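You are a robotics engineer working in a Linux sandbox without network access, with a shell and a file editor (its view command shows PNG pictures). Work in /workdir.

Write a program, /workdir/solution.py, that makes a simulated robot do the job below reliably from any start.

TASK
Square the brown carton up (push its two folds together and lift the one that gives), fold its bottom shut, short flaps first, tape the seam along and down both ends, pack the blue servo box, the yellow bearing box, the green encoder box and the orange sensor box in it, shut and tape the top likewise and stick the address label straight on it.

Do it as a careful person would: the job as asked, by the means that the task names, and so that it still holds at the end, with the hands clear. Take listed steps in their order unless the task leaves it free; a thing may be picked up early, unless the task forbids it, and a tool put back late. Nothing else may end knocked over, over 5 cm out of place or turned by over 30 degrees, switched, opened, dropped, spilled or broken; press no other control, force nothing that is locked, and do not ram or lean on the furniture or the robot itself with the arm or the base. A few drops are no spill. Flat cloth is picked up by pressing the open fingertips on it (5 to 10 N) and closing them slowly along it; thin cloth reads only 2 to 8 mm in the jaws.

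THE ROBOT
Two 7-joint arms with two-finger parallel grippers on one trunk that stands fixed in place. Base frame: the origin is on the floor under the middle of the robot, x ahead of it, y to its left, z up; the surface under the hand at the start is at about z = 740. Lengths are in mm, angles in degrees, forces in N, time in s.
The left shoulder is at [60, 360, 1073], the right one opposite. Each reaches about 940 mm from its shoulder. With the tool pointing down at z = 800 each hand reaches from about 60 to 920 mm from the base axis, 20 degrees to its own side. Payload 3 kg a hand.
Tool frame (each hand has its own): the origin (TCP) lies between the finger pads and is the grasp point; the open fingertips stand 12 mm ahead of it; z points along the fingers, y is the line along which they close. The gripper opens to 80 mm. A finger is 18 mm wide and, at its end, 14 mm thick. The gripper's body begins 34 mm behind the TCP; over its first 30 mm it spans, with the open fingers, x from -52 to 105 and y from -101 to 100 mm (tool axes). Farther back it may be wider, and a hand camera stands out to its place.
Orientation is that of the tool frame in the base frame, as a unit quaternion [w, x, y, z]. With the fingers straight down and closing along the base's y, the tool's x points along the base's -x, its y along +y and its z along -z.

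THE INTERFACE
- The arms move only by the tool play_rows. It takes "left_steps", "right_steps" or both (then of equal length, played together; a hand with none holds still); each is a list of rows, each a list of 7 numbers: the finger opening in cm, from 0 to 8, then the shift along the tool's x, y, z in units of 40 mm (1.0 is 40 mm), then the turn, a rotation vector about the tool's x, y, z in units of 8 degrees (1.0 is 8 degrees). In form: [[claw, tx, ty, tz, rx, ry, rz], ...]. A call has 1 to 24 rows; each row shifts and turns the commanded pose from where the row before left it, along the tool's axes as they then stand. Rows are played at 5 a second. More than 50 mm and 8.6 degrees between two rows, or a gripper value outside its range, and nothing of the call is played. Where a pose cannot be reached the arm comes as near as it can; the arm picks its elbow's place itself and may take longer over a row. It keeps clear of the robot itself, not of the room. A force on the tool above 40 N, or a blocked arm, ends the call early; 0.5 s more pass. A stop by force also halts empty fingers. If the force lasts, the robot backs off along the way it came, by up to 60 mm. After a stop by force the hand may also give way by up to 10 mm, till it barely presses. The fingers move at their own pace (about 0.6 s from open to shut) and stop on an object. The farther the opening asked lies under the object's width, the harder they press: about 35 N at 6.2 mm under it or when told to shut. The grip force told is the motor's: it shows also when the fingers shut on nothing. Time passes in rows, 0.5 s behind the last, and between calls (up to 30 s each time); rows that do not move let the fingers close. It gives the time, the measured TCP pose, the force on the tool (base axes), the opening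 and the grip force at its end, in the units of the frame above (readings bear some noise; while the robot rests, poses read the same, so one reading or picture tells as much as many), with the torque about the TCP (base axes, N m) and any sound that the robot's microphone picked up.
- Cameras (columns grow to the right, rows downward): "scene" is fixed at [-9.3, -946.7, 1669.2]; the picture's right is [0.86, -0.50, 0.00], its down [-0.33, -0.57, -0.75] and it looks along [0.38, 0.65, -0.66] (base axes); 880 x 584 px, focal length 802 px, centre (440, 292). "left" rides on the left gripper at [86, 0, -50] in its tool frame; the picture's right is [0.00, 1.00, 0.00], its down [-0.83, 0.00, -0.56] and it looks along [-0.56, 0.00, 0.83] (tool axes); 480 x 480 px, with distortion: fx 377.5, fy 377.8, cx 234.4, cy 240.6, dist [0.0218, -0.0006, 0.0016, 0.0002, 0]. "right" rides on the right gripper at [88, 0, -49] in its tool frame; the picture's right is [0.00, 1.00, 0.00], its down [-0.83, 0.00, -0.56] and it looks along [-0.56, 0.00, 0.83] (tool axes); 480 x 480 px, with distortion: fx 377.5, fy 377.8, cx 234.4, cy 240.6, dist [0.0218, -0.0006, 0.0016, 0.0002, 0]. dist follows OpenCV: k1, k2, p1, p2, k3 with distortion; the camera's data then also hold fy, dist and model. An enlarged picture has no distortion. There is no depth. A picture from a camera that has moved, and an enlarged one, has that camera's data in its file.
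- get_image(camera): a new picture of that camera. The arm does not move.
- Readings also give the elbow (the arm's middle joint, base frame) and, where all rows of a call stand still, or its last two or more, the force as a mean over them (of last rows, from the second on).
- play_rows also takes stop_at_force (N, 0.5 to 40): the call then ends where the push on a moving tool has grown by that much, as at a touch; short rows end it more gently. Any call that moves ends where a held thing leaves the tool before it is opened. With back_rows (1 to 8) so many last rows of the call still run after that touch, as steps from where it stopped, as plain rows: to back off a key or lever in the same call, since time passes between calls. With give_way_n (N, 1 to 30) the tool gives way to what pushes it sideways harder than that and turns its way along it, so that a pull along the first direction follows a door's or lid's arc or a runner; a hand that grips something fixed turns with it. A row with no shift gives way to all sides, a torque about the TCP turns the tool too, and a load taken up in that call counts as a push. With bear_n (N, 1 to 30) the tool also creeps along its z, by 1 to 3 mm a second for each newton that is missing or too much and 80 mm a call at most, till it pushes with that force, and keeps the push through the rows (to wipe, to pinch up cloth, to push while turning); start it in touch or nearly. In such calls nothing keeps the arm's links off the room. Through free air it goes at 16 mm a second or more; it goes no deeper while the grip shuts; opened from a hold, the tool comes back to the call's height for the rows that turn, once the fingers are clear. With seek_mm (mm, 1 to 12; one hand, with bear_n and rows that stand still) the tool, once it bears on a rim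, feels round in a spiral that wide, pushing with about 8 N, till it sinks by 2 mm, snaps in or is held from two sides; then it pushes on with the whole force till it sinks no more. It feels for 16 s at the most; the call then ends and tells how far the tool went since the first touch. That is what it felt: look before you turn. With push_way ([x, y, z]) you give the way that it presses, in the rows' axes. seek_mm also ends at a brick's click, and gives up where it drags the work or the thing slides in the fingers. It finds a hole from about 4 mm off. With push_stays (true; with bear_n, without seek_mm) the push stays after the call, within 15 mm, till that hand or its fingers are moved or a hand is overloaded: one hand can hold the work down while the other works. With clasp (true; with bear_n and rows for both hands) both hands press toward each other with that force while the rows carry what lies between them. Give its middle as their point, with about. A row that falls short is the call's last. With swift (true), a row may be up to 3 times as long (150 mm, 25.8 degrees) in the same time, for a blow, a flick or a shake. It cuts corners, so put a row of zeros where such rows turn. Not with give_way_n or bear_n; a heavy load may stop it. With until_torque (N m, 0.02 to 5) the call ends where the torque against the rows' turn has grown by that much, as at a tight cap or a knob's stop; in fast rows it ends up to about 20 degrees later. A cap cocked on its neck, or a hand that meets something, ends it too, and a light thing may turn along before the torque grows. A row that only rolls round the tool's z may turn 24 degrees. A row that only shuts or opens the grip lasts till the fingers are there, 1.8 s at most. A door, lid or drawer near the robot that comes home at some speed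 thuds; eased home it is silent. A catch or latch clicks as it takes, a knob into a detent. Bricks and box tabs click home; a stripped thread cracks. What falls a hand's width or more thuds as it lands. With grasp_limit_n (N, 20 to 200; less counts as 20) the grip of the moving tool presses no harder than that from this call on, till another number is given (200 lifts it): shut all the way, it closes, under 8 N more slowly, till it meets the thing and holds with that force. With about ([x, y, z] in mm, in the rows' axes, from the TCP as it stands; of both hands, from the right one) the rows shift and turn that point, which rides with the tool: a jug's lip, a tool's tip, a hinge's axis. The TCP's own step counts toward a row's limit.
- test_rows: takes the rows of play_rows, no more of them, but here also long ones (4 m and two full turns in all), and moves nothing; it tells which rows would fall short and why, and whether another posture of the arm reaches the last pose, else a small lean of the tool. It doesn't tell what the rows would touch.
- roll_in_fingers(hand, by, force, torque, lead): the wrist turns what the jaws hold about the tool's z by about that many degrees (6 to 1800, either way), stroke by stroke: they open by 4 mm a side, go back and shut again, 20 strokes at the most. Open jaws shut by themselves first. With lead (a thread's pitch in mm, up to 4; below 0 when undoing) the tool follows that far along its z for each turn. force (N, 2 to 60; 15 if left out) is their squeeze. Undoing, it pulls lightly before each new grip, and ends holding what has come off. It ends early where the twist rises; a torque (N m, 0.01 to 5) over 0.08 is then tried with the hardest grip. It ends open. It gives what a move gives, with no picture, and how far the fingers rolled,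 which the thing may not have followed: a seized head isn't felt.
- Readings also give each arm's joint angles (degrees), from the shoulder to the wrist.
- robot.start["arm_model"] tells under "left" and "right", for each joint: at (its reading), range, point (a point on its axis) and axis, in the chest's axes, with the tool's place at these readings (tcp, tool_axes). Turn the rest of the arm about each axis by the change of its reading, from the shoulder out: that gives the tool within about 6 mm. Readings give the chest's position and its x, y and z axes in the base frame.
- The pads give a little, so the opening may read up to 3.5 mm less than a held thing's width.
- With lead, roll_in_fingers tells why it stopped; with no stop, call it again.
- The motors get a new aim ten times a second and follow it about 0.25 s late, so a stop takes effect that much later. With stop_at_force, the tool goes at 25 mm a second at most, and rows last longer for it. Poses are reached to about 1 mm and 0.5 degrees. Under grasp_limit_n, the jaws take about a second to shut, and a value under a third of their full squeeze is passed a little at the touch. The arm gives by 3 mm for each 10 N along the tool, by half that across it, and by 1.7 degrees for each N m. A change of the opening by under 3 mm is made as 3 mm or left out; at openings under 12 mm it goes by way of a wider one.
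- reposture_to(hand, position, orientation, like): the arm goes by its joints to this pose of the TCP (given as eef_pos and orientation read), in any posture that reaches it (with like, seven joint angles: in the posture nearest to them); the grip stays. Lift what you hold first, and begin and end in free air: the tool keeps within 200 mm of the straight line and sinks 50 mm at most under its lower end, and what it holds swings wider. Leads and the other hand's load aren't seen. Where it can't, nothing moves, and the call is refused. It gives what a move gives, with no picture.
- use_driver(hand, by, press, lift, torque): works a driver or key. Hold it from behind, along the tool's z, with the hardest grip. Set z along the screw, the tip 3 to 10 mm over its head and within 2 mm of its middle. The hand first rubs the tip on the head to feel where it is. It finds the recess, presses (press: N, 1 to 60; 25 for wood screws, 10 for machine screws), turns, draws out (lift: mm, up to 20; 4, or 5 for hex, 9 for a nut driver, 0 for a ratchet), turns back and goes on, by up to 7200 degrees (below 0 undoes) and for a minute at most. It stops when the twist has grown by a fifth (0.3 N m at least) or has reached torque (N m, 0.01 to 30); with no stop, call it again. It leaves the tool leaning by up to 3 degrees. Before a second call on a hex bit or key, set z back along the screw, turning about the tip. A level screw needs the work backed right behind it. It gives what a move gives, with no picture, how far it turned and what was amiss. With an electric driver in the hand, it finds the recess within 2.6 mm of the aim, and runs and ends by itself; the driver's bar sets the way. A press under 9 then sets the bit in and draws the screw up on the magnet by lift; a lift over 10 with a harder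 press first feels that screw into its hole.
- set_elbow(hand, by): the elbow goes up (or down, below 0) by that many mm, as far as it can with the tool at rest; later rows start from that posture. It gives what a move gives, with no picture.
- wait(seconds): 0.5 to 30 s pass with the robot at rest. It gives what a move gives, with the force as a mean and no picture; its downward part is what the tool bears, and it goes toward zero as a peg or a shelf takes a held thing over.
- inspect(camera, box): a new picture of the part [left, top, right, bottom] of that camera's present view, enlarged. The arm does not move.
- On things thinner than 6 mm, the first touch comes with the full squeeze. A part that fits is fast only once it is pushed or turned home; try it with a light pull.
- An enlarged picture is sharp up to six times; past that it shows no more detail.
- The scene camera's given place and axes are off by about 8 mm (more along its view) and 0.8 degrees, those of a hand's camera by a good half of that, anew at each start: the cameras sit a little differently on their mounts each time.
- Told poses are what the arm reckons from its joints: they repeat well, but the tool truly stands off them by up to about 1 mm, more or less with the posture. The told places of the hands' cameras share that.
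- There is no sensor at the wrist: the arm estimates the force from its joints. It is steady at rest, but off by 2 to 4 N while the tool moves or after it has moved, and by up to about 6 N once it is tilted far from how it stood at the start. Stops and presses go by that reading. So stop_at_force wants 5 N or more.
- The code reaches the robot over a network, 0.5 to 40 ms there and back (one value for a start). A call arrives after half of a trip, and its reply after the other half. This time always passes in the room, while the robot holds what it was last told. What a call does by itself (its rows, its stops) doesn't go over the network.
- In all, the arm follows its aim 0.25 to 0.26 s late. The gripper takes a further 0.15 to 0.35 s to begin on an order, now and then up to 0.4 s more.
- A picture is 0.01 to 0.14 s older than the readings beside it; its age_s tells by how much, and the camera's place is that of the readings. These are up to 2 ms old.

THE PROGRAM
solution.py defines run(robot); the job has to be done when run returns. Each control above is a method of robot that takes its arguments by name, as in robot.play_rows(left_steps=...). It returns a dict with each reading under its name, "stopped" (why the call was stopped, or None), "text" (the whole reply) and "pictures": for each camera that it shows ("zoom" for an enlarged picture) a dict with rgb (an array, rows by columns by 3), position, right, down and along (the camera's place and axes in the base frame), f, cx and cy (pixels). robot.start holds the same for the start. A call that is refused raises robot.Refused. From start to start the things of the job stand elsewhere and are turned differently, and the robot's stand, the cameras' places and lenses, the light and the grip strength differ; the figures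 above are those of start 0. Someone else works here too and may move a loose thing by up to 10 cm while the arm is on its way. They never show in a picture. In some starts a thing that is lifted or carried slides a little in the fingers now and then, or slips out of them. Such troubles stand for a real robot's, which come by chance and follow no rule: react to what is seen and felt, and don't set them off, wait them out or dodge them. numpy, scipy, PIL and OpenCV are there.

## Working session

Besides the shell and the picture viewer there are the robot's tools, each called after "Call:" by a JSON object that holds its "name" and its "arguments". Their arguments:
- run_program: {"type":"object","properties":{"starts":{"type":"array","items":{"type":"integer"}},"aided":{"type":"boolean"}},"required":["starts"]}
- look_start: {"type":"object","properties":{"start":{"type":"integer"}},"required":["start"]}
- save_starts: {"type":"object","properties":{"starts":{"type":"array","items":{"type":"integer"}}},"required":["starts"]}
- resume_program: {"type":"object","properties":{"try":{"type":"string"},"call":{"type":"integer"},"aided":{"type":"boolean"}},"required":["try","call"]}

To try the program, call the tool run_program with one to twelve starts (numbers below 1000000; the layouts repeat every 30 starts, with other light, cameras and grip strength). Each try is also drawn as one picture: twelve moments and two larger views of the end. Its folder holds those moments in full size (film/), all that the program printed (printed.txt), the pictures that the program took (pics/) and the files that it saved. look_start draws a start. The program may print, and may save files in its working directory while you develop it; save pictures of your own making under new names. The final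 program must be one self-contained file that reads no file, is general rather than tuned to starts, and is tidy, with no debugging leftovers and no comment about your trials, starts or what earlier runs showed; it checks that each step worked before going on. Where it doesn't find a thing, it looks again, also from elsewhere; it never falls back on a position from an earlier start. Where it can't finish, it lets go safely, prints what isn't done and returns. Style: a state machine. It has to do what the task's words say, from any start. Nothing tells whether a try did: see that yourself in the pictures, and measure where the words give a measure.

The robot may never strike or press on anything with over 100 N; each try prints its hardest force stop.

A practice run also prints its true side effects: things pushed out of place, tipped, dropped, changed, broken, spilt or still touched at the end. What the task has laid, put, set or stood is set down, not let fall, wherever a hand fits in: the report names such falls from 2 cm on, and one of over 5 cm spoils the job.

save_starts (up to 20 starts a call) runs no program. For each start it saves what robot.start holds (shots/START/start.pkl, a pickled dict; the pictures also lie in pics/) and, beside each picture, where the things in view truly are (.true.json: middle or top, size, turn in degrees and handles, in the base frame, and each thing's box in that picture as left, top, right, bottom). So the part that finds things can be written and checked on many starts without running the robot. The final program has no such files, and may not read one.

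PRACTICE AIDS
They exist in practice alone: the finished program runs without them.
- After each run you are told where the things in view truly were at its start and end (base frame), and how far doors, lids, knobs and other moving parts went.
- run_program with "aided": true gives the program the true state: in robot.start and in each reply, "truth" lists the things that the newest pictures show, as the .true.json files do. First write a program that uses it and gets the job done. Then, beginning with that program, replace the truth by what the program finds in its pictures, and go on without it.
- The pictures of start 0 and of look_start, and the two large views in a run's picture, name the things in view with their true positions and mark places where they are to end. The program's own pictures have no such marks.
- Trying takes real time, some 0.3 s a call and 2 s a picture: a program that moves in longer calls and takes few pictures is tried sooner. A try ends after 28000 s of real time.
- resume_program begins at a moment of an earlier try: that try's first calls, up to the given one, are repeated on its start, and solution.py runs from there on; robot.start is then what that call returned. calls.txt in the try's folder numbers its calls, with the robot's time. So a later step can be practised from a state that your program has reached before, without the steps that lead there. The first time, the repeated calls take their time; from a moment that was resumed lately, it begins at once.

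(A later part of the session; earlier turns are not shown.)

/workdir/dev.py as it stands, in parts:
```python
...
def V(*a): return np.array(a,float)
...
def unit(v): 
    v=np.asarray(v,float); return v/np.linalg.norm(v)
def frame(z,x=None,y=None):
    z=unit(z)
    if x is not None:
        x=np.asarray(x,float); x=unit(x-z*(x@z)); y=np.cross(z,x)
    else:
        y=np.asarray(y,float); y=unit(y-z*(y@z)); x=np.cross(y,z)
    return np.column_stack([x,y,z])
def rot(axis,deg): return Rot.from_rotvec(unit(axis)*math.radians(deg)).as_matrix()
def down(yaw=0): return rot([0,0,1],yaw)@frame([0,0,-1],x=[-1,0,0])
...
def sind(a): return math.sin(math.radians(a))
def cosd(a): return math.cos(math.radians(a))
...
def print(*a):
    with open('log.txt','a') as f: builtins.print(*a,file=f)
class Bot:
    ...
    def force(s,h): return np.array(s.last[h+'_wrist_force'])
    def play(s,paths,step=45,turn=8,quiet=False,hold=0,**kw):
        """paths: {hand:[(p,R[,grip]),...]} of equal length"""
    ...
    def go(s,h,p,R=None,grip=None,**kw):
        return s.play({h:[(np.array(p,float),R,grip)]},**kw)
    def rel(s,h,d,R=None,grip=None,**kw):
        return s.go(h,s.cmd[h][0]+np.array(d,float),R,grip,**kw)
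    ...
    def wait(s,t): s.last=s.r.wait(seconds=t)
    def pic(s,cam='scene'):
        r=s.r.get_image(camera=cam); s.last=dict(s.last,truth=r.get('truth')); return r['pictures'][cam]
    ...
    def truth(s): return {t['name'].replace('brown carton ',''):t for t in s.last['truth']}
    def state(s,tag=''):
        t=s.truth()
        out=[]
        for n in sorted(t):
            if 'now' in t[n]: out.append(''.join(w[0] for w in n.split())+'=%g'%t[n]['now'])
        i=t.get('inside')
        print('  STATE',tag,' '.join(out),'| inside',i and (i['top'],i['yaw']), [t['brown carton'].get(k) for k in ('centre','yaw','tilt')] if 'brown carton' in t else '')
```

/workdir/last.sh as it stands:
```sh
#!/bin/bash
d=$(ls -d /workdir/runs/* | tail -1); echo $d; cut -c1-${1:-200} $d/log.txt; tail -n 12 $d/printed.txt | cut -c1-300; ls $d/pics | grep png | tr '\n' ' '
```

```bash
cd /workdir; cat kin.py; echo -----; cat k1.py; echo ----; cat cam.py; echo ----; cat mont.py; ls runs; ls start0 start0/pics
```

```text
import numpy as np, pickle
from scipy.spatial.transform import Rotation as Rot
M=pickle.load(open('/workdir/shots/0/start.pkl','rb'))['arm_model']
CH=np.array([0,0,1073.])
def rod(a,t):
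    K=np.array([[0,-a[2],a[1]],[a[2],0,-a[0]],[-a[1],a[0],0]]); return np.eye(3)+np.sin(t)*K+(1-np.cos(t))*K@K
def fk(h,q):
    m=M[h]; R=np.eye(3); t=np.zeros(3); P=[];A=[]
    for i in range(7):
        a=np.array(m['axis'][i]);a/=np.linalg.norm(a); p=np.array(m['point'][i])
        P.append(R@p+t+CH);A.append(R@a)
        Ri=rod(a,np.radians(q[i]-m['at'][i])); t=t+R@(p-Ri@p); R=R@Ri
    return R@np.array(m['tcp'])+t+CH, R@np.array(m['tool_axes']).T, np.array(P),np.array(A)
LO,HI=np.array(M['right']['range']).T
def ik(h,p,R,q,it=60,null=0.0,qref=None):
    q=np.array(q,float)
    for k in range(it):
        p1,R1,P,A=fk(h,q)
        e=np.r_[(p-p1)/300,Rot.from_matrix(R@R1.T).as_rotvec()]
        if np.linalg.norm(e)<1e-4 and (k>8 or not null): break
        J=np.r_[np.cross(A,p1-P).T/300,A.T]
        Ji=J.T@np.linalg.inv(J@J.T+1e-4*np.eye(6))
        dq=Ji@e
        if null:
            g=-((q-(LO+HI)/2)/((HI-LO)/2))**7
            if qref is not None: g+= -np.radians(q-qref)*.3
            dq+=(np.eye(7)-Ji@J)@g*null
        dq*=min(1,.3/np.abs(dq).max())
        q=np.clip(q+np.degrees(dq),LO,HI)
    p1,R1,P,A=fk(h,q)
    return q,np.linalg.norm(p-p1)+np.degrees(np.linalg.norm(Rot.from_matrix(R@R1.T).as_rotvec()))
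HOME={'left':[12,-7,5,135,1,51,16],'right':[1,-7,3,129,0,58,4]}
def follow(h,poses,q=None,show=True,null=.05):
    q=np.array(HOME[h] if q is None else q,float); out=[]
    for p,R in poses:
        p0,R0,_,_=fk(h,q); rv=Rot.from_matrix(R0.T@R).as_rotvec()
        n=int(max(1,np.linalg.norm(p-p0)/40,np.degrees(np.linalg.norm(rv))/8)); 
        for i in range(1,n+1): q,e=ik(h,p0+(p-p0)*i/n,R0@Rot.from_rotvec(rv*i/n).as_matrix(),q,null=null)
        P=fk(h,q)[2]
        if show: print(h[0],np.round(p).astype(int),'q',np.round(q).astype(int),'margin %d'%np.minimum(q-LO,HI-q).min(),'err %.1f'%e,'elbow',np.round(P[3]).astype(int),'wrist',np.round(P[5]).astype(int))
        out.append(q)
    return out
-----
from kin import *
from dev import V,frame,rot,sind,cosd,X,Y,Z,down
import builtins
for h,sg in(('left',1),('right',-1)):
  for c in (V(430,-250,0),):
    ps=[]
    for a in (0,-45,-75,-45,15,45,90,0,-90,-165):
        R=rot(Y,a)@frame(V(0,-sg*cosd(20),-sind(20)),x=Z)
        ps.append((c+V(0,sg*125,860),R))
    follow(h,[(ps[0][0]+V(0,sg*30,120),down(-90*sg) if 0 else down(0))]+ps)
----
import numpy as np, json, cv2
from PIL import Image
class Cam:
    def __init__(s,f):
        f=f.replace('.png','')
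        d=json.load(open(f+'.json')); s.d=d
        s.rgb=np.array(Image.open(f+'.png').convert('RGB'))
        s.p=np.array(d['position']); s.R=np.column_stack([d['right'],d['down'],d['along']])
        s.K=np.array([[d['f'],0,d['cx']],[0,d.get('fy',d['f']),d['cy']],[0,0,1.]]); s.dist=np.array(d.get('dist',[0,0,0,0,0.]),float)
    def proj(s,P):
        P=np.asarray(P,float); q=(P.reshape(-1,3)-s.p)@s.R
        x,y=q[:,0]/q[:,2],q[:,1]/q[:,2]; k1,k2,p1,p2,k3=s.dist; r=x*x+y*y; g=1+r*(k1+r*(k2+r*k3))
        u=x*g+2*p1*x*y+p2*(r+2*x*x); v=y*g+p1*(r+2*y*y)+2*p2*x*y
        return np.stack([u*s.K[0,0]+s.K[0,2],v*s.K[1,1]+s.K[1,2]],-1).reshape(P.shape[:-1]+(2,))
    def ray(s,uv):
        n=cv2.undistortPoints(np.array(uv,float).reshape(-1,1,2),s.K,s.dist).reshape(-1,2)
        return np.c_[n,np.ones(len(n))]@s.R.T
    def onz(s,uv,z):
        r=s.ray(uv); return s.p+r*((z-s.p[2])/r[:,2:3])
    def ortho(s,o,ex,ey,xr,yr,res=0.5,grid=10):
        xs=np.arange(xr[0],xr[1],res); ys=np.arange(yr[1],yr[0],-res)
        P=np.array(o,float)+xs[None,:,None]*np.array(ex,float)+ys[:,None,None]*np.array(ey,float)
        uv=s.proj(P).astype(np.float32)
        im=cv2.remap(s.rgb,uv[...,0],uv[...,1],cv2.INTER_CUBIC)
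        if grid:
            ov=im.copy()
            for g in range(int(np.ceil(xr[0]/grid))*grid,int(xr[1]),grid):
                c=int(round((g-xr[0])/res)); cv2.line(ov,(c,0),(c,im.shape[0]),(0,255,255) if g%50==0 else (255,255,255),1)
            for g in range(int(np.ceil(yr[0]/grid))*grid,int(yr[1]),grid):
                c=int(round((yr[1]-g)/res)); cv2.line(ov,(0,c),(im.shape[1],c),(0,255,255) if g%50==0 else (255,255,255),1)
            im=cv2.addWeighted(ov,.3,im,.7,0)
            for g in range(int(np.ceil(xr[0]/50))*50,int(xr[1]),50): cv2.putText(im,str(g),(int((g-xr[0])/res),12),0,.45,(255,255,0),1)
            for g in range(int(np.ceil(yr[0]/50))*50,int(yr[1]),50): cv2.putText(im,str(g),(0,int((yr[1]-g)/res)),0,.45,(255,255,0),1)
        return im
----
import sys
from PIL import Image, ImageDraw
import argparse
ap=argparse.ArgumentParser();ap.add_argument('f',nargs='+');ap.add_argument('-c',type=int,default=3);ap.add_argument('-w',type=int,default=480);ap.add_argument('-r',type=int,default=0);ap.add_argument('-o',default='/workdir/m.png')
a=ap.parse_args()
ims=[Image.open(f).convert('RGB') for f in a.f]
if a.r: ims=[i.rotate(a.r,expand=True) for i in ims]
ims=[i.resize((a.w,int(i.height*a.w/i.width)),Image.LANCZOS) for i in ims]
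h=max(i.height for i in ims);rows=(len(ims)+a.c-1)//a.c
M=Image.new('RGB',(a.w*min(a.c,len(ims)),h*rows))
for k,i in enumerate(ims):
    ImageDraw.Draw(i).text((3,3),'/'.join(a.f[k].split('/')[-3:]).replace('/pics','').replace('.png',''),fill=(255,255,0))
    M.paste(i,((k%a.c)*a.w,(k//a.c)*h))
M.save(a.o)
003_start0
004_start0
005_start0
006_start0
007_start0
008_start0
009_start0
010_start0
011_start0
012_start0
start0:
pics

start0/pics:
000_left.json
000_left.png
000_right.json
000_right.png
000_scene.json
000_scene.png
```

View /workdir/start0/pics/000_scene.png

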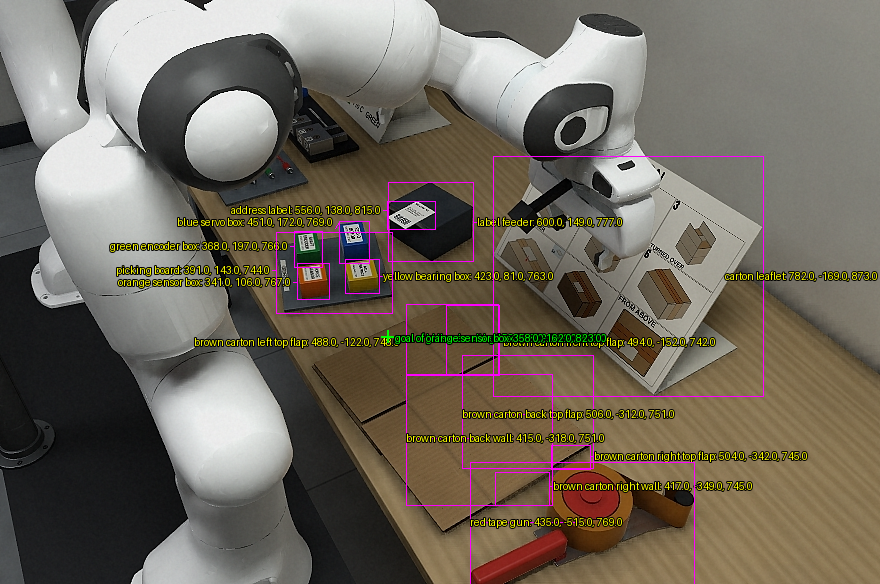

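```bash
cd /workdir; cat runs/012_start0/calls.txt | cut -c1-150; cat runs/012_start0/printed.txt | tail -30 | cut -c1-400; python3 -c "
import json
d=json.load(open('shots/0/pics/000_scene.true.json')) if __import__('os').path.exists('shots/0/pics/000_scene.true.json') else None
print(json.dumps(d)[:6000])
"; ls shots/0 shots/0/*
```

```text
1 1.5 s play_rows
2 2.8 s play_rows
3 4.5 s play_rows
4 5.7 s play_rows
5 7.2 s play_rows
6 8.3 s play_rows
7 8.4 s get_image
8 11.3 s play_rows
9 12.9 s play_rows
10 14.0 s play_rows
11 14.9 s play_rows
12 15.9 s play_rows
13 16.8 s play_rows
14 17.9 s play_rows
15 19.3 s play_rows
16 20.6 s play_rows
17 21.9 s play_rows
18 23.3 s play_rows
19 24.6 s play_rows
20 26.1 s play_rows
21 27.3 s play_rows
22 28.4 s play_rows
23 29.5 s play_rows
24 30.5 s play_rows
25 30.5 s get_image
26 31.2 s play_rows
27 32.4 s play_rows
28 33.1 s play_rows
29 34.5 s play_rows
30 35.2 s play_rows
31 36.5 s play_rows
32 37.2 s play_rows
33 38.6 s play_rows
34 39.3 s play_rows
35 40.6 s play_rows
36 41.4 s play_rows
37 42.7 s play_rows
38 43.5 s play_rows
39 44.8 s play_rows
40 45.5 s play_rows
41 46.2 s play_rows
42 47.2 s play_rows
43 48.7 s wait
44 48.7 s get_image
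Traceback (most recent call last):
  File "solution.py", line 134, in run
    b.pic(); st('end')
             ~~^^^^^^^
  File "solution.py", line 118, in st
    t=b.truth(); print(tag,'FL',b.force('left'),'FR',b.force('right'),[(t[n]['now'],t[n]['pivot'][1:]) for n in('right wall','back wall','left wall') if n in t])
                                ~~~~~~~^^^^^^^^
  File "solution.py", line 34, in force
    def force(s,h): return np.array(s.last[h+'_wrist_force'])
                                    ~~~~~~^^^^^^^^^^^^^^^^^^
KeyError: 'left_wrist_force'
{"time_s": 0.0, "things": [{"name": "blue servo box", "centre": [451.0, 172.0, 769.0], "size": [70.0, 45.0, 40.0], "yaw": -107.0, "tilt": 0, "foot_top_z": [749.0, 789.0], "box": [339, 221, 369, 263]}, {"name": "brown carton inside", "top": [358.0, -162.0, 823.0], "size": [208.0, 148.0], "yaw": -86.0}, {"name": "yellow bearing box", "centre": [423.0, 81.0, 763.0], "size": [52.0, 52.0, 28.0], "yaw": -107.0, "tilt": 0, "foot_top_z": [749.0, 777.0], "box": [345, 259, 379, 293]}, {"name": "green encoder box", "centre": [368.0, 197.0, 766.0], "size": [62.0, 42.0, 34.0], "yaw": -107.0, "tilt": 0, "foot_top_z": [749.0, 783.0], "box": [294, 231, 322, 267]}, {"name": "orange sensor box", "centre": [341.0, 106.0, 767.0], "size": [48.0, 48.0, 36.0], "yaw": -107.0, "tilt": 0, "foot_top_z": [749.0, 785.0], "box": [297, 263, 329, 299]}, {"name": "address label", "centre": [556.0, 138.0, 815.0], "size": [50.0, 75.0, 0.0], "yaw": -76.0, "tilt": 0, "foot_top_z": [815.0, 816.0], "box": [387, 201, 435, 229]}, {"name": "label feeder", "centre": [600.0, 149.0, 777.0], "size": [120.0, 118.0, 75.0], "yaw": -76.0, "tilt": 0, "foot_top_z": [740.0, 815.0], "box": [388, 182, 473, 261]}, {"name": "picking board", "centre": [391.0, 143.0, 744.0], "size":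 [190.0, 190.0, 9.0], "yaw": -107.0, "tilt": 0, "foot_top_z": [740.0, 749.0], "box": [276, 232, 392, 313]}, {"name": "brown carton back top flap", "centre": [506.0, -312.0, 751.0], "handles": [[538.0, -309.0, 751.0]], "moves": "turns", "axis": [-0.08, 1.0, 0.0], "pivot": [465.0, -315.0, 751.0], "now": 0.0, "shut_open": [90.0, 0.0], "box": [462, 355, 593, 468]}, {"name": "brown carton right top flap", "centre": [504.0, -342.0, 745.0], "handles": [[537.0, -339.0, 745.0]], "moves": "turns", "axis": [0.08, -1.0, 0.03], "pivot": [464.0, -345.0, 745.0], "now": -0.0, "shut_open": [90.0, 0.0], "box": [551, 445, 590, 469]}, {"name": "brown carton back wall", "centre": [415.0, -318.0, 751.0], "moves": "turns", "axis": [-1.0, -0.08, 0.0], "pivot": [423.0, -428.0, 749.0], "now": 178.0, "shut_open": [90.0, 0.0], "box": [406, 374, 552, 505]}, {"name": "brown carton right wall", "centre": [417.0, -349.0, 745.0], "moves": "turns", "axis": [-1.0, -0.08, 0.0], "pivot": [411.0, -269.0, 743.0], "now": 2.0, "shut_open": [90.0, 0.0], "box": [495, 472, 549, 505]}, {"name": "carton leaflet", "centre": [782.0, -169.0, 873.0], "size": [420.0, 193.0, 265.0], "yaw": -86.0, "tilt": 0, "foot_top_z": [740.0, 1005.0], "box": [493, 156, 763, 396]}, {"name": "red tape gun", "centre": [435.0, -515.0, 769.0], "size": [307.0, 125.0, 58.0], "yaw": -2.0, "tilt": 0, "foot_top_z": [740.0, 798.0], "handles": [[341.0, -529.0, 769.0]], "box": [470, 462, 694, 584]}, {"name": "brown carton front top flap", "centre": [494.0, -152.0, 742.0], "handles": [[526.0, -150.0, 742.0]], "moves": "turns", "axis": [0.08, -1.0, 0.0], "pivot": [453.0, -155.0, 742.0], "now": 0.0, "shut_open": [90.0, 0.0], "box": [446, 305, 499, 375]}, {"name": "brown carton left top flap", "centre": [488.0, -122.0, 748.0], "handles": [[520.0, -120.0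, 748.0]], "moves": "turns", "axis": [-0.08, 1.0, -0.03], "pivot": [447.0, -125.0, 748.0], "now": 0.0, "shut_open": [90.0, 0.0], "box": [406, 304, 498, 375]}]}
shots/0/start.pkl

shots/0:
pics
start.pkl

shots/0/pics:
000_left.json
000_left.png
000_left.true.json
000_right.json
000_right.png
000_right.true.json
000_scene.json
000_scene.png
000_scene.true.json
```

View /workdir/runs/012_start0/film.png

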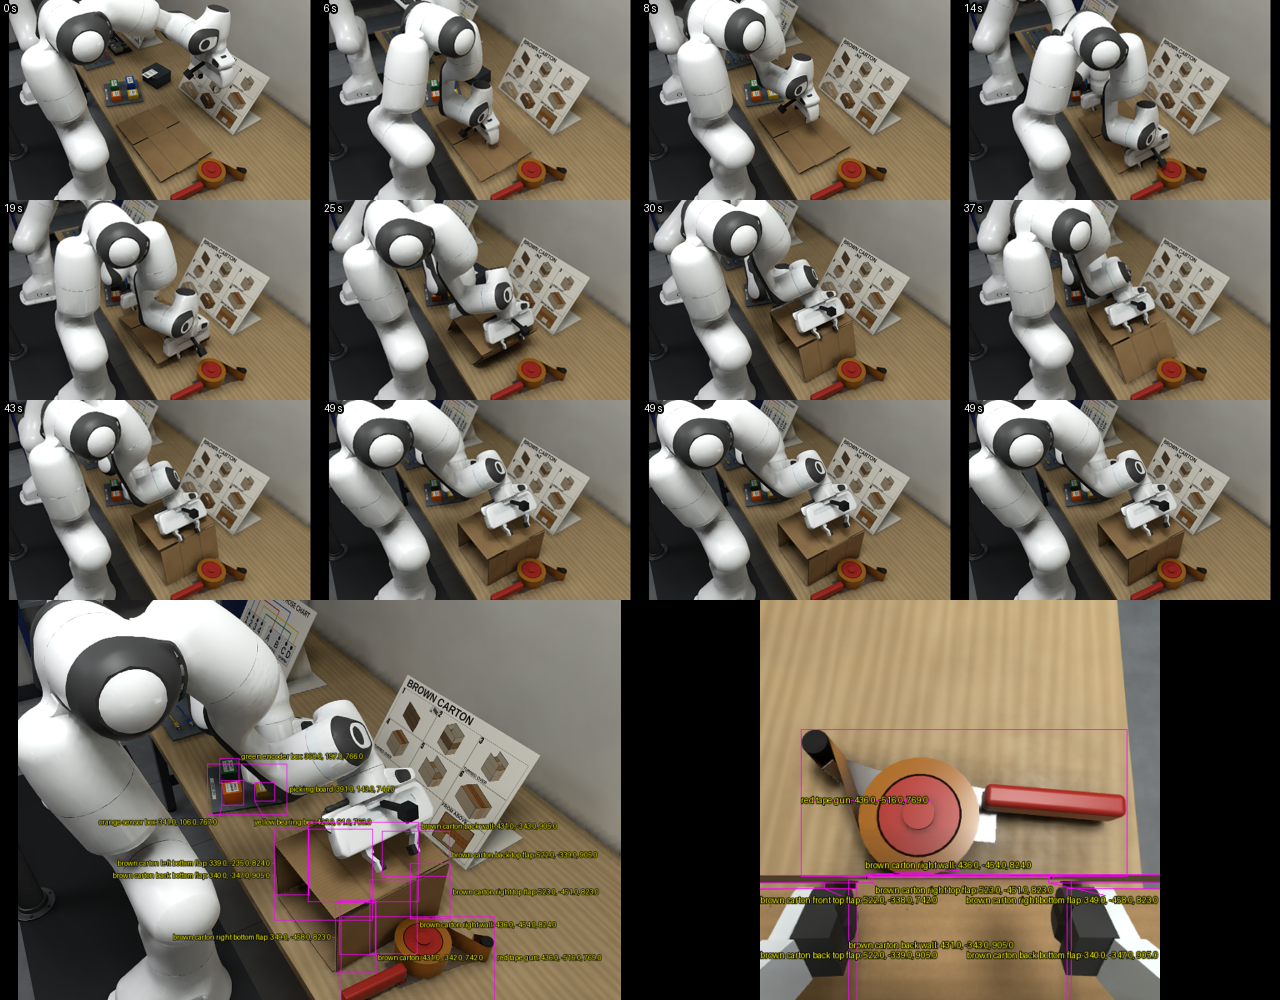

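```bash
cd /workdir; cat > st.py <<'E'
def drag(b):
    b.go('left',[450,100,1000],quiet=True); b.go('right',[450,-300,1000],quiet=True)
    t=b.truth(); yaw=t['inside']['yaw']
    u=V(cosd(yaw),sind(yaw),0); w=np.cross(Z,u)
    B=V(*t['right wall']['pivot']); mid=B-30*u; mid[2]=752
    b.go('right',mid+Z*30,down(yaw+90),grip=80,quiet=True)
    b.go('right',mid+Z*9.5,down(yaw+90),step=10,quiet=True)
    b.go('right',V(430,-205,b.cmd['right'][0][2]),down(0),step=10,turn=3,quiet=True)
    b.rel('right',[0,0,100],quiet=True)
    b.pic(); b.state()
def square(b):
    t=b.truth(); B=V(*t['right wall']['pivot']); C=V(*t['back wall']['pivot']); u=C-B; u[2]=0; u=unit(u); w=np.cross(Z,u)
    A=B-220*u; A[2]=740
    def left(s,lam):
        R=frame(-Z*cosd(lam)+u*sind(lam),x=-u)
        return A+u*s+Z*(2+18*sind(lam))-R@V(-9,0,12),R
    def right(s,z,lam):
        R=frame(-Z*cosd(lam)+u*sind(lam),x=u)
        return A+u*s+Z*z-R@V(-9,0,2),R
    def up(pr): return pr[0]+Z*80,pr[1],60
    def st(tag):
        t=b.truth(); print(tag,'FL',b.force('left'),'FR',b.force('right'),[(t[n]['now'],t[n]['pivot'][1:]) for n in('right wall','back wall','left wall') if n in t])
    b.play({'left':[up(left(-6,0))],'right':[up(right(390,12,8))]},quiet=True)
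    b.play({'left':[left(-6,0),left(0,0)],'right':[right(390,12,8)]*2},step=20,quiet=True)
    for ths in ((2,4,6,8,12,20),(30,40,50,60),(70,80,90),(97,)):
        L=[];Rr=[]
        for th in ths:
            sl=np.interp(th,[25,75],[0,85]); ll=np.interp(th,[50,75],[0,14]); lr=np.interp(th,[30,90],[8,48])
            dl=max([0]+[x*cosd(ll)-h*sind(ll)-(h*cosd(ll)+x*sind(ll))/math.tan(math.radians(th)) for x,h in((43,69),(43,107))])
            pre=np.interp(th,[8,20,40],[19,10,5])
            L.append(left(pre*.6+sl,ll)); Rr.append(right(220-pre*.4+sl+dl+160*cosd(th),6.4+160*sind(th),lr))
        if ths[0]==2: b.play({'left':L[:1],'right':Rr[:1]},step=10,turn=4,hold=1,quiet=True); st(2)
        b.play({'left':L,'right':Rr},step=10,turn=4,hold=1,quiet=True); st(th)
        if np.linalg.norm(b.force('right'))>22: return
    b.play({'left':[(b.cmd['left'][0]-u*30+Z*30,None)],'right':[(b.cmd['right'][0]+u*30+Z*25,None)]},step=15,hold=2); st('released')
    b.pic()
def clasp_pose(h,c,u,half,tilt,roll):
    """u: unit vector from left wall to right wall; c: point midway between the contacts"""
    n=u if h=='left' else -u
    R=rot(-u,roll)@frame(n*cosd(tilt)-Z*sind(tilt),x=-n)
    return c-n*half-R@V(-9,0,12),R
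E
cat > exp.py <<'E'
def run(robot):
    b=Bot(robot)
    drag(b); square(b)
    for k,v in b.truth().items():
        if 'flap' in k or 'wall' in k or 'carton' in k or 'inside' in k: print(k,{a:x for a,x in v.items() if a not in('name','box','moves')})
E
cat > mk.sh <<'E'
#!/bin/bash
cat /workdir/dev.py /workdir/st.py /workdir/exp.py > /workdir/solution.py
E
./mk.sh
```

```text
(no output)
```

Call:
{"name": "run_program", "arguments": {"starts": [0], "aided": true}}

```text
start 0: the program ran to its end; ended at 24 s after 16 calls; force stops 0; side effects: none; picture: runs/013_start0/film.png
truly, at the start (base frame, mm): blue servo box middle [451.0, 172.0, 769.0], turned -107.0 degrees; brown carton inside top [358.0, -162.0, 823.0], turned -86.0 degrees; yellow bearing box middle [423.0, 81.0, 763.0], turned -107.0 degrees; green encoder box middle [368.0, 197.0, 766.0], turned -107.0 degrees; orange sensor box middle [341.0, 106.0, 767.0], turned -107.0 degrees; address label middle [556.0, 138.0, 815.0], turned -76.0 degrees; label feeder middle [600.0, 149.0, 777.0], turned -76.0 degrees; picking board middle [391.0, 143.0, 744.0], turned -107.0 degrees; brown carton back top flap middle [506.0, -312.0, 751.0], turned to 0.0 degrees (shut 90.0, open 0.0); brown carton right top flap middle [504.0, -342.0, 745.0], turned to -0.0 degrees (shut 90.0, open 0.0); brown carton back wall middle [415.0, -318.0, 751.0], turned to 178.0 degrees (shut 90.0, open 0.0); brown carton right wall middle [417.0, -349.0, 745.0], turned to 2.0 degrees (shut 90.0, open 0.0); carton leaflet middle [782.0, -169.0, 873.0], turned -86.0 degrees; red tape gun middle [435.0, -515.0, 769.0], turned -2.0 degrees; brown carton front top flap middle [494.0, -152.0, 742.0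], turned to 0.0 degrees (shut 90.0, open 0.0); brown carton left top flap middle [488.0, -122.0, 748.0], turned to 0.0 degrees (shut 90.0, open 0.0)
truly, at the end (base frame, mm): blue servo box middle [451.0, 172.0, 769.0], turned -107.0 degrees; brown carton inside top [382.0, -221.0, 823.0], turned -89.0 degrees; yellow bearing box middle [423.0, 81.0, 763.0], turned -107.0 degrees; green encoder box middle [368.0, 197.0, 766.0], turned -107.0 degrees; orange sensor box middle [341.0, 106.0, 767.0], turned -107.0 degrees; address label middle [556.0, 138.0, 815.0], turned -76.0 degrees; brown carton back wall middle [430.0, -348.0, 841.0], turned to 143.6 degrees (shut 90.0, open 0.0); brown carton left wall middle [426.0, -173.0, 793.0], turned to 36.4 degrees (shut 90.0, open 0.0); brown carton back top flap middle [522.0, -346.0, 841.0], turned to -0.0 degrees (shut 90.0, open 0.0); brown carton back bottom flap middle [339.0, -351.0, 841.0], turned to -0.0 degrees (shut 90.0, open 0.0); brown carton left bottom flap middle [338.0, -175.0, 793.0], turned to 0.0 degrees (shut 90.0, open 0.0); brown carton right wall middle [431.0, -395.0, 790.0], turned to 36.4 degrees (shut 90.0, open 0.0); brown carton right top flap middle [519.0, -393.0, 790.0], turned to -0.0 degrees (shut 90.0, open 0.0); brown carton right bottom flap middle [344.0, -397.0, 790.0], turned to -0.0 degrees (shut 90.0, open 0.0); brown carton front bottom flap middle [336.0, -222.0, 742.0], turned to 0.1 degrees (shut 90.0, open 0.0); picking board middle [391.0, 143.0, 744.0], turned -107.0 degrees
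truly, parts that move: brown carton back top flap turns from 90 (shut) to 0 (open) degrees: 0 at the start, 0 to 0 on the way, -0 at the end; brown carton right top flap turns from 90 (shut) to 0 (open) degrees: -0 at the start, -0 to -0 on the way, -0 at the end; brown carton back wall turns from 90 (shut) to 0 (open) degrees: 178 at the start, 78.9 to 178 on the way, 143.6 at the end; brown carton right wall turns from 90 (shut) to 0 (open) degrees: 2 at the start, 2 to 101.1 on the way, 36.4 at the end; brown carton front top flap turns from 90 (shut) to 0 (open) degrees: 0 at the start, 0 to 0.1 on the way, 0.1 at the end; brown carton left top flap turns from 90 (shut) to 0 (open) degrees: 0 at the start, 0 to 0 on the way, 0 at the end; brown carton left wall turns from 90 (shut) to 0 (open) degrees: 2 at the start, 2 to 101.1 on the way, 36.4 at the end; brown carton back bottom flap turns from 90 (shut) to 0 (open) degrees: 0 at the start, 0 to 0 on the way, -0 at the end
```

```bash
cd /workdir; ./last.sh 260; tail -3 $(ls -d runs/* | tail -1)/calls.txt
```

```text
/workdir/runs/013_start0
  STATE  bbf=0 btf=0 bw=178 fbf=0 ftf=0.1 lbf=0 ltf=0 lw=2 rbf=-0 rtf=0 rw=2 | inside None 
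2 FL [ 0.7 23.5  7.8] FR [  0.8 -25.9   0. ] [(2.0, [-239.0, 744.0]), (178.0, [-399.0, 749.0]), (2.0, [-179.0, 749.0])]
20 FL [ 2.6 14.4  4.7] FR [  0.4 -14.3   1.9] [(20.4, [-239.0, 743.0]), (159.6, [-389.0, 799.0]), (20.4, [-169.0, 800.0])]
60 FL [ 1.2 13.   4.3] FR [  2.4 -10.8   2.6] [(60.0, [-299.0, 743.0]), (120.0, [-379.0, 882.0]), (60.0, [-159.0, 882.0])]
90 FL [1.3 5.5 2.5] FR [-0.7 -3.8  2.1] [(94.1, [-360.0, 743.0]), (85.9, [-348.0, 903.0]), (94.1, [-128.0, 903.0])]
97 FL [ 2.4  2.6 -0.2] FR [1.1 0.1 1.2] [(101.1, [-369.0, 743.0]), (78.9, [-338.0, 900.0]), (101.1, [-118.0, 901.0])]
23.9 l [425.7 -64.4 785.8] err [0.4 0.8 0.2] 0.1 F [ 1.7 -0.6  0.1] op 60.0 q [ 19  34  25 130 -17  10 -33]
23.9 r [ 431.5 -370.5  938.2] err [ 0.2 -0.2 -0. ] 0.3 F [ 1.   0.6 -2.9] op 60.0 q [  7  -7  10 152 -52  63 -38]
released FL [ 1.7 -0.6  0.1] FR [ 1.   0.6 -2.9] [(36.4, [-330.0, 743.0]), (143.6, [-458.0, 839.0]), (36.4, [-239.0, 839.0])]
inside {'top': [382.0, -221.0, 823.0], 'size': [208.0, 148.0], 'yaw': -89.0}
back wall {'centre': [430.0, -348.0, 841.0], 'axis': [-1.0, -0.03, 0.0], 'pivot': [433.0, -458.0, 839.0], 'now': 143.6, 'shut_open': [90.0, 0.0]}
left wall {'centre': [426.0, -173.0, 793.0], 'axis': [-1.0, -0.03, 0.0], 'pivot': [427.0, -239.0, 839.0], 'now': 36.4, 'shut_open': [90.0, 0.0]}
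back top flap {'centre': [522.0, -346.0, 841.0], 'handles': [[554.0, -345.0, 841.0]], 'axis': [-0.03, 1.0, 0.0], 'pivot': [481.0, -347.0, 841.0], 'now': -0.0, 'shut_open': [90.0, 0.0]}
back bottom flap {'centre': [339.0, -351.0, 841.0], 'handles': [[308.0, -387.0, 841.0]], 'axis': [0.03, -1.0, 0.0], 'pivot': [380.0, -350.0, 841.0], 'now': -0.0, 'shut_open': [90.0, 0.0]}
left top flap {'centre': [513.0, -171.0, 793.0], 'handles': [[545.0, -170.0, 793.0]], 'axis': [-0.02, 0.8, -0.59], 'pivot': [473.0, -172.0, 793.0], 'now': 0.0, 'shut_open': [90.0, 0.0]}
left bottom flap {'centre': [338.0, -175.0, 793.0], 'handles': [[307.0, -197.0, 808.0]], 'axis': [0.02, -0.8, 0.59], 'pivot': [379.0, -174.0, 793.0], 'now': 0.0, 'shut_open': [90.0, 0.0]}
right wall {'centre': [431.0, -395.0, 790.0], 'axis': [-1.0, -0.03, 0.0], 'pivot': [430.0, -330.0, 743.0], 'now': 36.4, 'shut_open': [90.0, 0.0]}
right top flap {'centre': [519.0, -393.0, 790.0], 'handles': [[551.0, -392.0, 790.0]], 'axis': [0.02, -0.8, 0.59], 'pivot': [478.0, -394.0, 790.0], 'now': -0.0, 'shut_open': [90.0, 0.0]}
right bottom flap {'centre': [344.0, -397.0, 790.0], 'handles': [[311.0, -378.0, 774.0]], 'axis': [-0.02, 0.8, -0.59], 'pivot': [385.0, -396.0, 790.0], 'now': -0.0, 'shut_open': [90.0, 0.0]}
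front top flap {'centre': [518.0, -218.0, 742.0], 'handles': [[551.0, -217.0, 742.0]], 'axis': [0.03, -1.0, 0.0], 'pivot': [478.0, -219.0, 742.0], 'now': 0.1, 'shut_open': [90.0, 0.0]}
000_left.png 000_right.png 000_scene.png 008_scene.png 019_scene.png 14 22.4 s play_rows
15 23.9 s play_rows
16 23.9 s get_image
```

```bash
cd /workdir; cut -c1-220 runs/012_start0/log.txt | tail -32
```

```text
4.5 r [ 408.9 -239.1  782. ] err [ 0.1 -0.1  0.1] 0.3 F [ 0.9  1.3 -0.4] op 80.0 q [ 10  14   6 159 -11   7  23]
5.7 r [ 408.9 -239.1  761.5] err [-0.1 -0.2  3.4] 0.3 F [-3.3  1.5  8.3] op 80.0 q [ 14  18   2 158 -13   4  25]
7.2 r [ 430.  -205.   761.5] err [-0.3  0.2  3.5] 0.4 F [-0.2 -1.8  7.2] op 79.7 q [ 18  20   3 153 -10   7  30]
8.3 r [ 430.  -205.   861.5] err [-0.4  0.4 -0.2] 0.3 F [0.3 1.8 0.4] op 80.0 q [ 13   0  10 156   0  23  22]
  STATE  bbf=0 btf=0 bw=178 fbf=0 ftf=0.1 lbf=0 ltf=0 lw=2 rbf=-0 rtf=0 rw=2 | inside None 
2 FL [ 1.8 23.   4.4] FR [  1.2 -27.3   0.5] [(2.0, [-238.0, 743.0]), (178.0, [-398.0, 749.0]), (2.0, [-178.0, 749.0])]
4 FL [ 1.6 23.5  4.9] FR [  1.9 -24.    0. ] [(3.9, [-238.0, 743.0]), (176.1, [-398.0, 755.0]), (3.9, [-178.0, 755.0])]
6 FL [ 0.9 24.6  5.6] FR [  1.6 -24.9   0.2] [(6.0, [-238.0, 743.0]), (174.0, [-397.0, 761.0]), (6.1, [-177.0, 761.0])]
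8 FL [ 1.1 24.6  5.3] FR [  2.1 -25.4   2.5] [(8.2, [-238.0, 743.0]), (171.8, [-396.0, 766.0]), (8.2, [-176.0, 767.0])]
12 FL [ 2.2 21.2  4.2] FR [  0.2 -20.4   2.5] [(12.1, [-238.0, 743.0]), (167.9, [-394.0, 777.0]), (12.2, [-174.0, 777.0])]
20 FL [ 2.6 13.3  1.3] FR [  1.6 -12.9   0.2] [(20.4, [-238.0, 743.0]), (159.6, [-388.0, 799.0]), (20.4, [-168.0, 800.0])]
30 FL [ 2.8 15.3  2.9] FR [ 1.  -9.1  3.6] [(30.4, [-251.0, 743.0]), (149.6, [-389.0, 825.0]), (30.4, [-169.0, 825.0])]
40 FL [0.6 8.4 2. ] FR [ 2.7 -6.5  3.7] [(40.6, [-280.0, 743.0]), (139.4, [-402.0, 848.0]), (40.6, [-182.0, 848.0])]
50 FL [ 1.6 11.6  2.3] FR [ 0.7 -8.2  2.9] [(50.5, [-310.0, 743.0]), (129.5, [-411.0, 867.0]), (50.5, [-191.0, 867.0])]
60 FL [ 1.6  6.5 -1.9] FR [ 0.4 -5.9  4.1] [(60.9, [-339.0, 743.0]), (119.1, [-417.0, 883.0]), (60.9, [-197.0, 884.0])]
70 FL [0.4 5.6 2.8] FR [ 2.1 -5.3  0.9] [(71.3, [-373.0, 743.0]), (108.7, [-424.0, 895.0]), (71.3, [-205.0, 895.0])]
80 FL [-0.5 10.1  1.1] FR [ 2.6 -5.4  4.8] [(84.5, [-400.0, 743.0]), (95.6, [-415.0, 903.0]), (84.5, [-195.0, 903.0])]
90 FL [0.9 1.6 0.4] FR [ 1.5 -1.5  0.6] [(95.9, [-418.0, 743.0]), (84.1, [-401.0, 903.0]), (95.9, [-181.0, 903.0])]
100 FL [ 2.1  0.9 -0.4] FR [ 1.6 -1.   0.2] [(105.5, [-430.0, 743.0]), (74.5, [-388.0, 898.0]), (105.5, [-168.0, 900.0])]
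105 FL [ 1.7  0.5 -0.4] FR [ 1.  -0.4  0.2] [(110.2, [-435.0, 743.0]), (69.8, [-382.0, 894.0]), (110.2, [-163.0, 898.0])]
left off FL [ 1.9 -1.4  0.2] FR [ 1.5  0.4 -0.4] [(109.0, [-434.0, 743.0]), (71.0, [-381.0, 895.0])]
110 FL [ 1.2 -1.6  0.5] FR [ 1.6  1.4 -0.1] [(113.7, [-431.0, 743.0]), (66.3, [-367.0, 890.0])]
120 FL [ 0.7 14.6  0.5] FR [  2.7 -11.7   4.5] [(127.0, [-442.0, 743.0]), (53.0, [-351.0, 875.0])]
130 FL [  0.7  11.2 -14.3] FR [ 0.8 -7.1 35.7] [(135.0, [-443.0, 743.0]), (45.0, [-342.0, 867.0])]
120 FL [1.4 0.  0.6] FR [2.6 1.6 0.2] [(125.8, [-453.0, 743.0]), (54.2, [-359.0, 873.0])]
110 FL [ 0.6 -0.9 -0.6] FR [ 1.3  1.2 -0.2] [(117.5, [-453.0, 743.0]), (62.5, [-379.0, 885.0])]
100 FL [ 0.9  0.  -0.1] FR [ 1.6  1.8 -0.5] [(109.9, [-453.0, 743.0]), (70.1, [-398.0, 894.0])]
90 FL [ 1.   0.2 -0.5] FR [2.7 4.  5.7] [(100.5, [-453.0, 743.0]), (79.5, [-423.0, 901.0])]
46.2 r [ 437.6 -439.9  928. ] err [-0.1  0.4  0.9] 0.5 F [ 1.3  0.7 -1.7] op 60.0 q [  2  -7   3 155 -62  56 -40]
released FL [ 2.8 -1.2  1.3] FR [ 1.3  0.7 -1.7] [(89.8, [-452.0, 743.0]), (90.2, [-453.0, 903.0])]
47.2 r [ 437.6 -439.9  978. ] err [-0.5  0.1  0.6] 0.4 F [1.6 1.4 0. ] op 60.0 q [  2 -15   3 155 -57  60 -48]
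released FL [3.1 0.3 1.3] FR [ 1.1  1.5 -0.4] [(89.8, [-452.0, 743.0]), (90.2, [-453.0, 903.0])]
```

View /workdir/runs/013_start0/film.png

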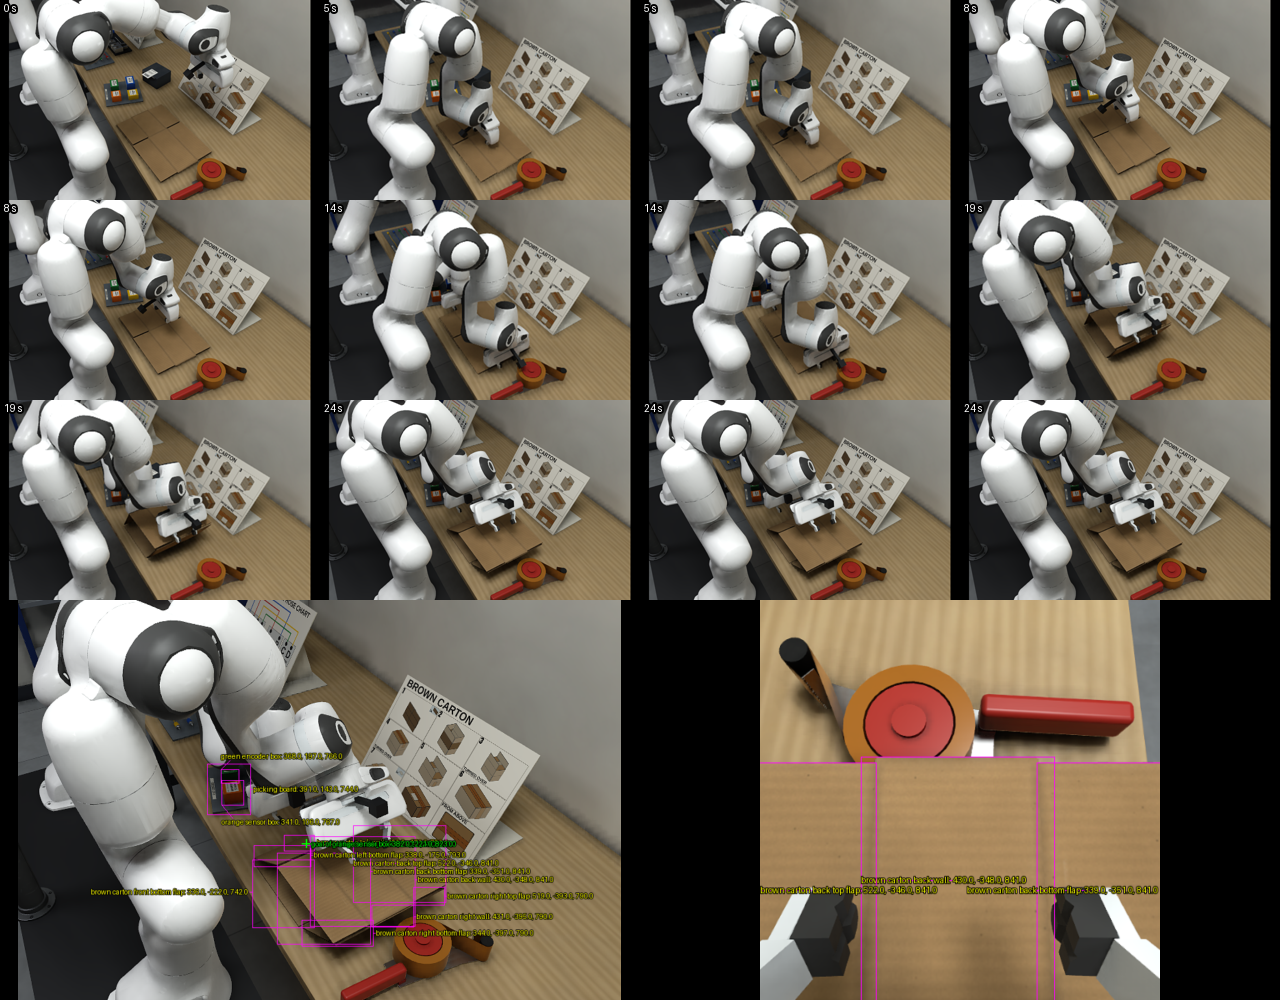

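```bash
cd /workdir; cat > exp.py <<'E'
def run(robot):
    b=Bot(robot)
    def st(tag):
        t=b.truth(); print(tag,b.last['clock'],'FL',b.force('left'),'FR',b.force('right'),[(t[n]['now'],t[n]['pivot'][1:]) for n in('right wall','back wall','left wall') if n in t])
    st('start')
    b.wait(15); st('waited')
    for i in range(8):
        b.rel('right',[0,-12,0],hold=2,quiet=True); st('back')
    b.wait(3); st('waited')
    b.wait(20); st('waited')
E
./mk.sh
```

```text
(no output)
```

Call:
{"name": "resume_program", "arguments": {"try": "runs/013_start0", "call": 14, "aided": true}}

```text
start 0: the program ran to its end; ended at 71 s after 11 calls; force stops 0; side effects: none; picture: runs/014_start0/film.png
truly, at the start (base frame, mm): blue servo box middle [451.0, 172.0, 769.0], turned -107.0 degrees; brown carton inside top [358.0, -162.0, 823.0], turned -86.0 degrees; yellow bearing box middle [423.0, 81.0, 763.0], turned -107.0 degrees; green encoder box middle [368.0, 197.0, 766.0], turned -107.0 degrees; orange sensor box middle [341.0, 106.0, 767.0], turned -107.0 degrees; address label middle [556.0, 138.0, 815.0], turned -76.0 degrees; label feeder middle [600.0, 149.0, 777.0], turned -76.0 degrees; picking board middle [391.0, 143.0, 744.0], turned -107.0 degrees; brown carton back top flap middle [506.0, -312.0, 751.0], turned to 0.0 degrees (shut 90.0, open 0.0); brown carton right top flap middle [504.0, -342.0, 745.0], turned to -0.0 degrees (shut 90.0, open 0.0); brown carton back wall middle [415.0, -318.0, 751.0], turned to 178.0 degrees (shut 90.0, open 0.0); brown carton right wall middle [417.0, -349.0, 745.0], turned to 2.0 degrees (shut 90.0, open 0.0); carton leaflet middle [782.0, -169.0, 873.0], turned -86.0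 degrees; red tape gun middle [435.0, -515.0, 769.0], turned -2.0 degrees; brown carton front top flap middle [494.0, -152.0, 742.0], turned to 0.0 degrees (shut 90.0, open 0.0); brown carton left top flap middle [488.0, -122.0, 748.0], turned to 0.0 degrees (shut 90.0, open 0.0)
truly, at the end (base frame, mm): blue servo box middle [451.0, 172.0, 769.0], turned -107.0 degrees; yellow bearing box middle [423.0, 81.0, 763.0], turned -107.0 degrees; orange sensor box middle [341.0, 106.0, 767.0], turned -107.0 degrees; address label middle [556.0, 138.0, 815.0], turned -76.0 degrees; brown carton back wall middle [430.0, -364.0, 865.0], turned to 131.5 degrees (shut 90.0, open 0.0); brown carton right wall middle [431.0, -422.0, 802.0], turned to 48.5 degrees (shut 90.0, open 0.0); brown carton left wall middle [427.0, -199.0, 805.0], turned to 48.5 degrees (shut 90.0, open 0.0); brown carton back bottom flap middle [338.0, -365.0, 865.0], turned to 0.0 degrees (shut 90.0, open 0.0); brown carton back top flap middle [521.0, -362.0, 865.0], turned to 0.0 degrees (shut 90.0, open 0.0); brown carton right bottom flap middle [343.0, -424.0, 802.0], turned to -0.0 degrees (shut 90.0, open 0.0); brown carton right top flap middle [518.0, -420.0, 802.0], turned to -0.0 degrees (shut 90.0, open 0.0); brown carton left bottom flap middle [339.0, -201.0, 805.0], turned to 0.0 degrees (shut 90.0, open 0.0); red tape gun middle [435.0, -515.0, 769.0], turned -2.0 degrees; brown carton front bottom flap middle [336.0, -259.0, 742.0], turned to 0.1 degrees (shut 90.0, open 0.0); picking board middle [391.0, 143.0, 744.0], turned -107.0 degrees; label feeder middle [600.0, 149.0, 777.0], turned -76.0 degrees
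truly, parts that move: brown carton back top flap turns from 90 (shut) to 0 (open) degrees: 0 at the start, 0 to 0 on the way, 0 at the end; brown carton right top flap turns from 90 (shut) to 0 (open) degrees: -0 at the start, -0 to -0 on the way, -0 at the end; brown carton back wall turns from 90 (shut) to 0 (open) degrees: 178 at the start, 78.7 to 178 on the way, 131.5 at the end; brown carton right wall turns from 90 (shut) to 0 (open) degrees: 2 at the start, 2 to 101.3 on the way, 48.5 at the end; brown carton front top flap turns from 90 (shut) to 0 (open) degrees: 0 at the start, 0 to 0.1 on the way, 0.1 at the end; brown carton left top flap turns from 90 (shut) to 0 (open) degrees: 0 at the start, 0 to 0 on the way, 0 at the end; brown carton left wall turns from 90 (shut) to 0 (open) degrees: 2 at the start, 2 to 101.3 on the way, 48.5 at the end; brown carton back bottom flap turns from 90 (shut) to 0 (open) degrees: 0 at the start, 0 to 0 on the way, 0 at the end
```

```bash
cd /workdir; ./last.sh 260
```

```text
/workdir/runs/014_start0
start 22.4 FL [ 2.4  2.6 -0.2] FR [1.1 0.1 1.2] [(101.1, [-369.0, 743.0]), (78.9, [-338.0, 900.0]), (101.1, [-118.0, 901.0])]
waited 37.9 FL [ 2.6  1.8 -0.4] FR [0.9 0.1 0.2] [(101.3, [-370.0, 743.0]), (78.7, [-338.0, 900.0]), (101.3, [-118.0, 901.0])]
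back 39.0 FL [ 2.4 -0.8 -0.1] FR [1.7 0.3 1.6] [(97.8, [-369.0, 743.0]), (82.2, [-348.0, 902.0]), (97.8, [-128.0, 902.0])]
back 40.1 FL [ 2.4 -0.7 -0.3] FR [3.7 0.7 2.7] [(93.6, [-369.0, 743.0]), (86.4, [-359.0, 903.0]), (93.6, [-139.0, 903.0])]
back 41.3 FL [ 2.3 -0.9 -0.4] FR [2.9 1.6 3.3] [(89.5, [-369.0, 743.0]), (90.5, [-371.0, 903.0]), (89.5, [-151.0, 904.0])]
back 42.4 FL [ 2.4 -0.8 -0.4] FR [3.7 0.6 2.6] [(84.8, [-369.0, 744.0]), (95.2, [-384.0, 903.0]), (84.8, [-164.0, 903.0])]
back 43.5 FL [ 2.4 -1.  -0.5] FR [1.1 1.8 0. ] [(80.1, [-369.0, 743.0]), (99.9, [-396.0, 901.0]), (80.1, [-176.0, 901.0])]
back 44.7 FL [ 2.4 -0.8 -0.5] FR [ 0.5  1.1 -1.4] [(73.6, [-368.0, 743.0]), (106.4, [-413.0, 897.0]), (73.6, [-193.0, 897.0])]
back 45.8 FL [ 2.4 -0.9 -0.4] FR [ 0.6  2.1 -1.2] [(48.5, [-368.0, 743.0]), (131.5, [-474.0, 863.0]), (48.5, [-254.0, 864.0])]
back 46.9 FL [ 2.3 -0.9 -0.5] FR [ 1.8  1.3 -1.2] [(48.5, [-368.0, 743.0]), (131.5, [-474.0, 863.0]), (48.5, [-254.0, 864.0])]
waited 50.5 FL [ 2.4 -0.8 -0.5] FR [ 1.9  1.4 -1.3] [(48.5, [-368.0, 743.0]), (131.5, [-474.0, 863.0]), (48.5, [-254.0, 864.0])]
waited 71.0 FL [ 2.3 -0.9 -0.6] FR [ 1.7  1.3 -1.1] [(48.5, [-368.0, 743.0]), (131.5, [-474.0, 863.0]), (48.5, [-254.0, 864.0])]ls: cannot access '/workdir/runs/014_start0/pics': No such file or directory
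```

```bash
cd /workdir; cat > exp.py <<'E'
def run(robot):
    b=Bot(robot)
    def st(tag):
        t=b.truth(); print(tag,b.last['clock'],'FR',b.force('right'),[(t[n]['now'],t[n]['pivot'][1:]) for n in('right wall','back wall') if n in t])
    st('start')
    t=b.truth(); B=V(*t['right wall']['pivot']); u=V(.03,-1,0)
    p0,R=b.cmd['right']
    arc=lambda th: 160*(u*cosd(th)+Z*sind(th))
    b.play({'left':[(b.cmd['left'][0]-u*30+Z*10,None),(b.cmd['left'][0]-u*90+Z*170,None)]},quiet=True); st('left off')
    for top in (115,122,128,133):
        for th in (110,top):
            b.go('right',p0+arc(th)-arc(101),step=10,hold=1,quiet=True); st(th)
        for th in (110,100,92,86,80):
            b.go('right',p0+arc(th)-arc(101),step=10,hold=1,quiet=True); st(th)
E
./mk.sh
```

```text
(no output)
```

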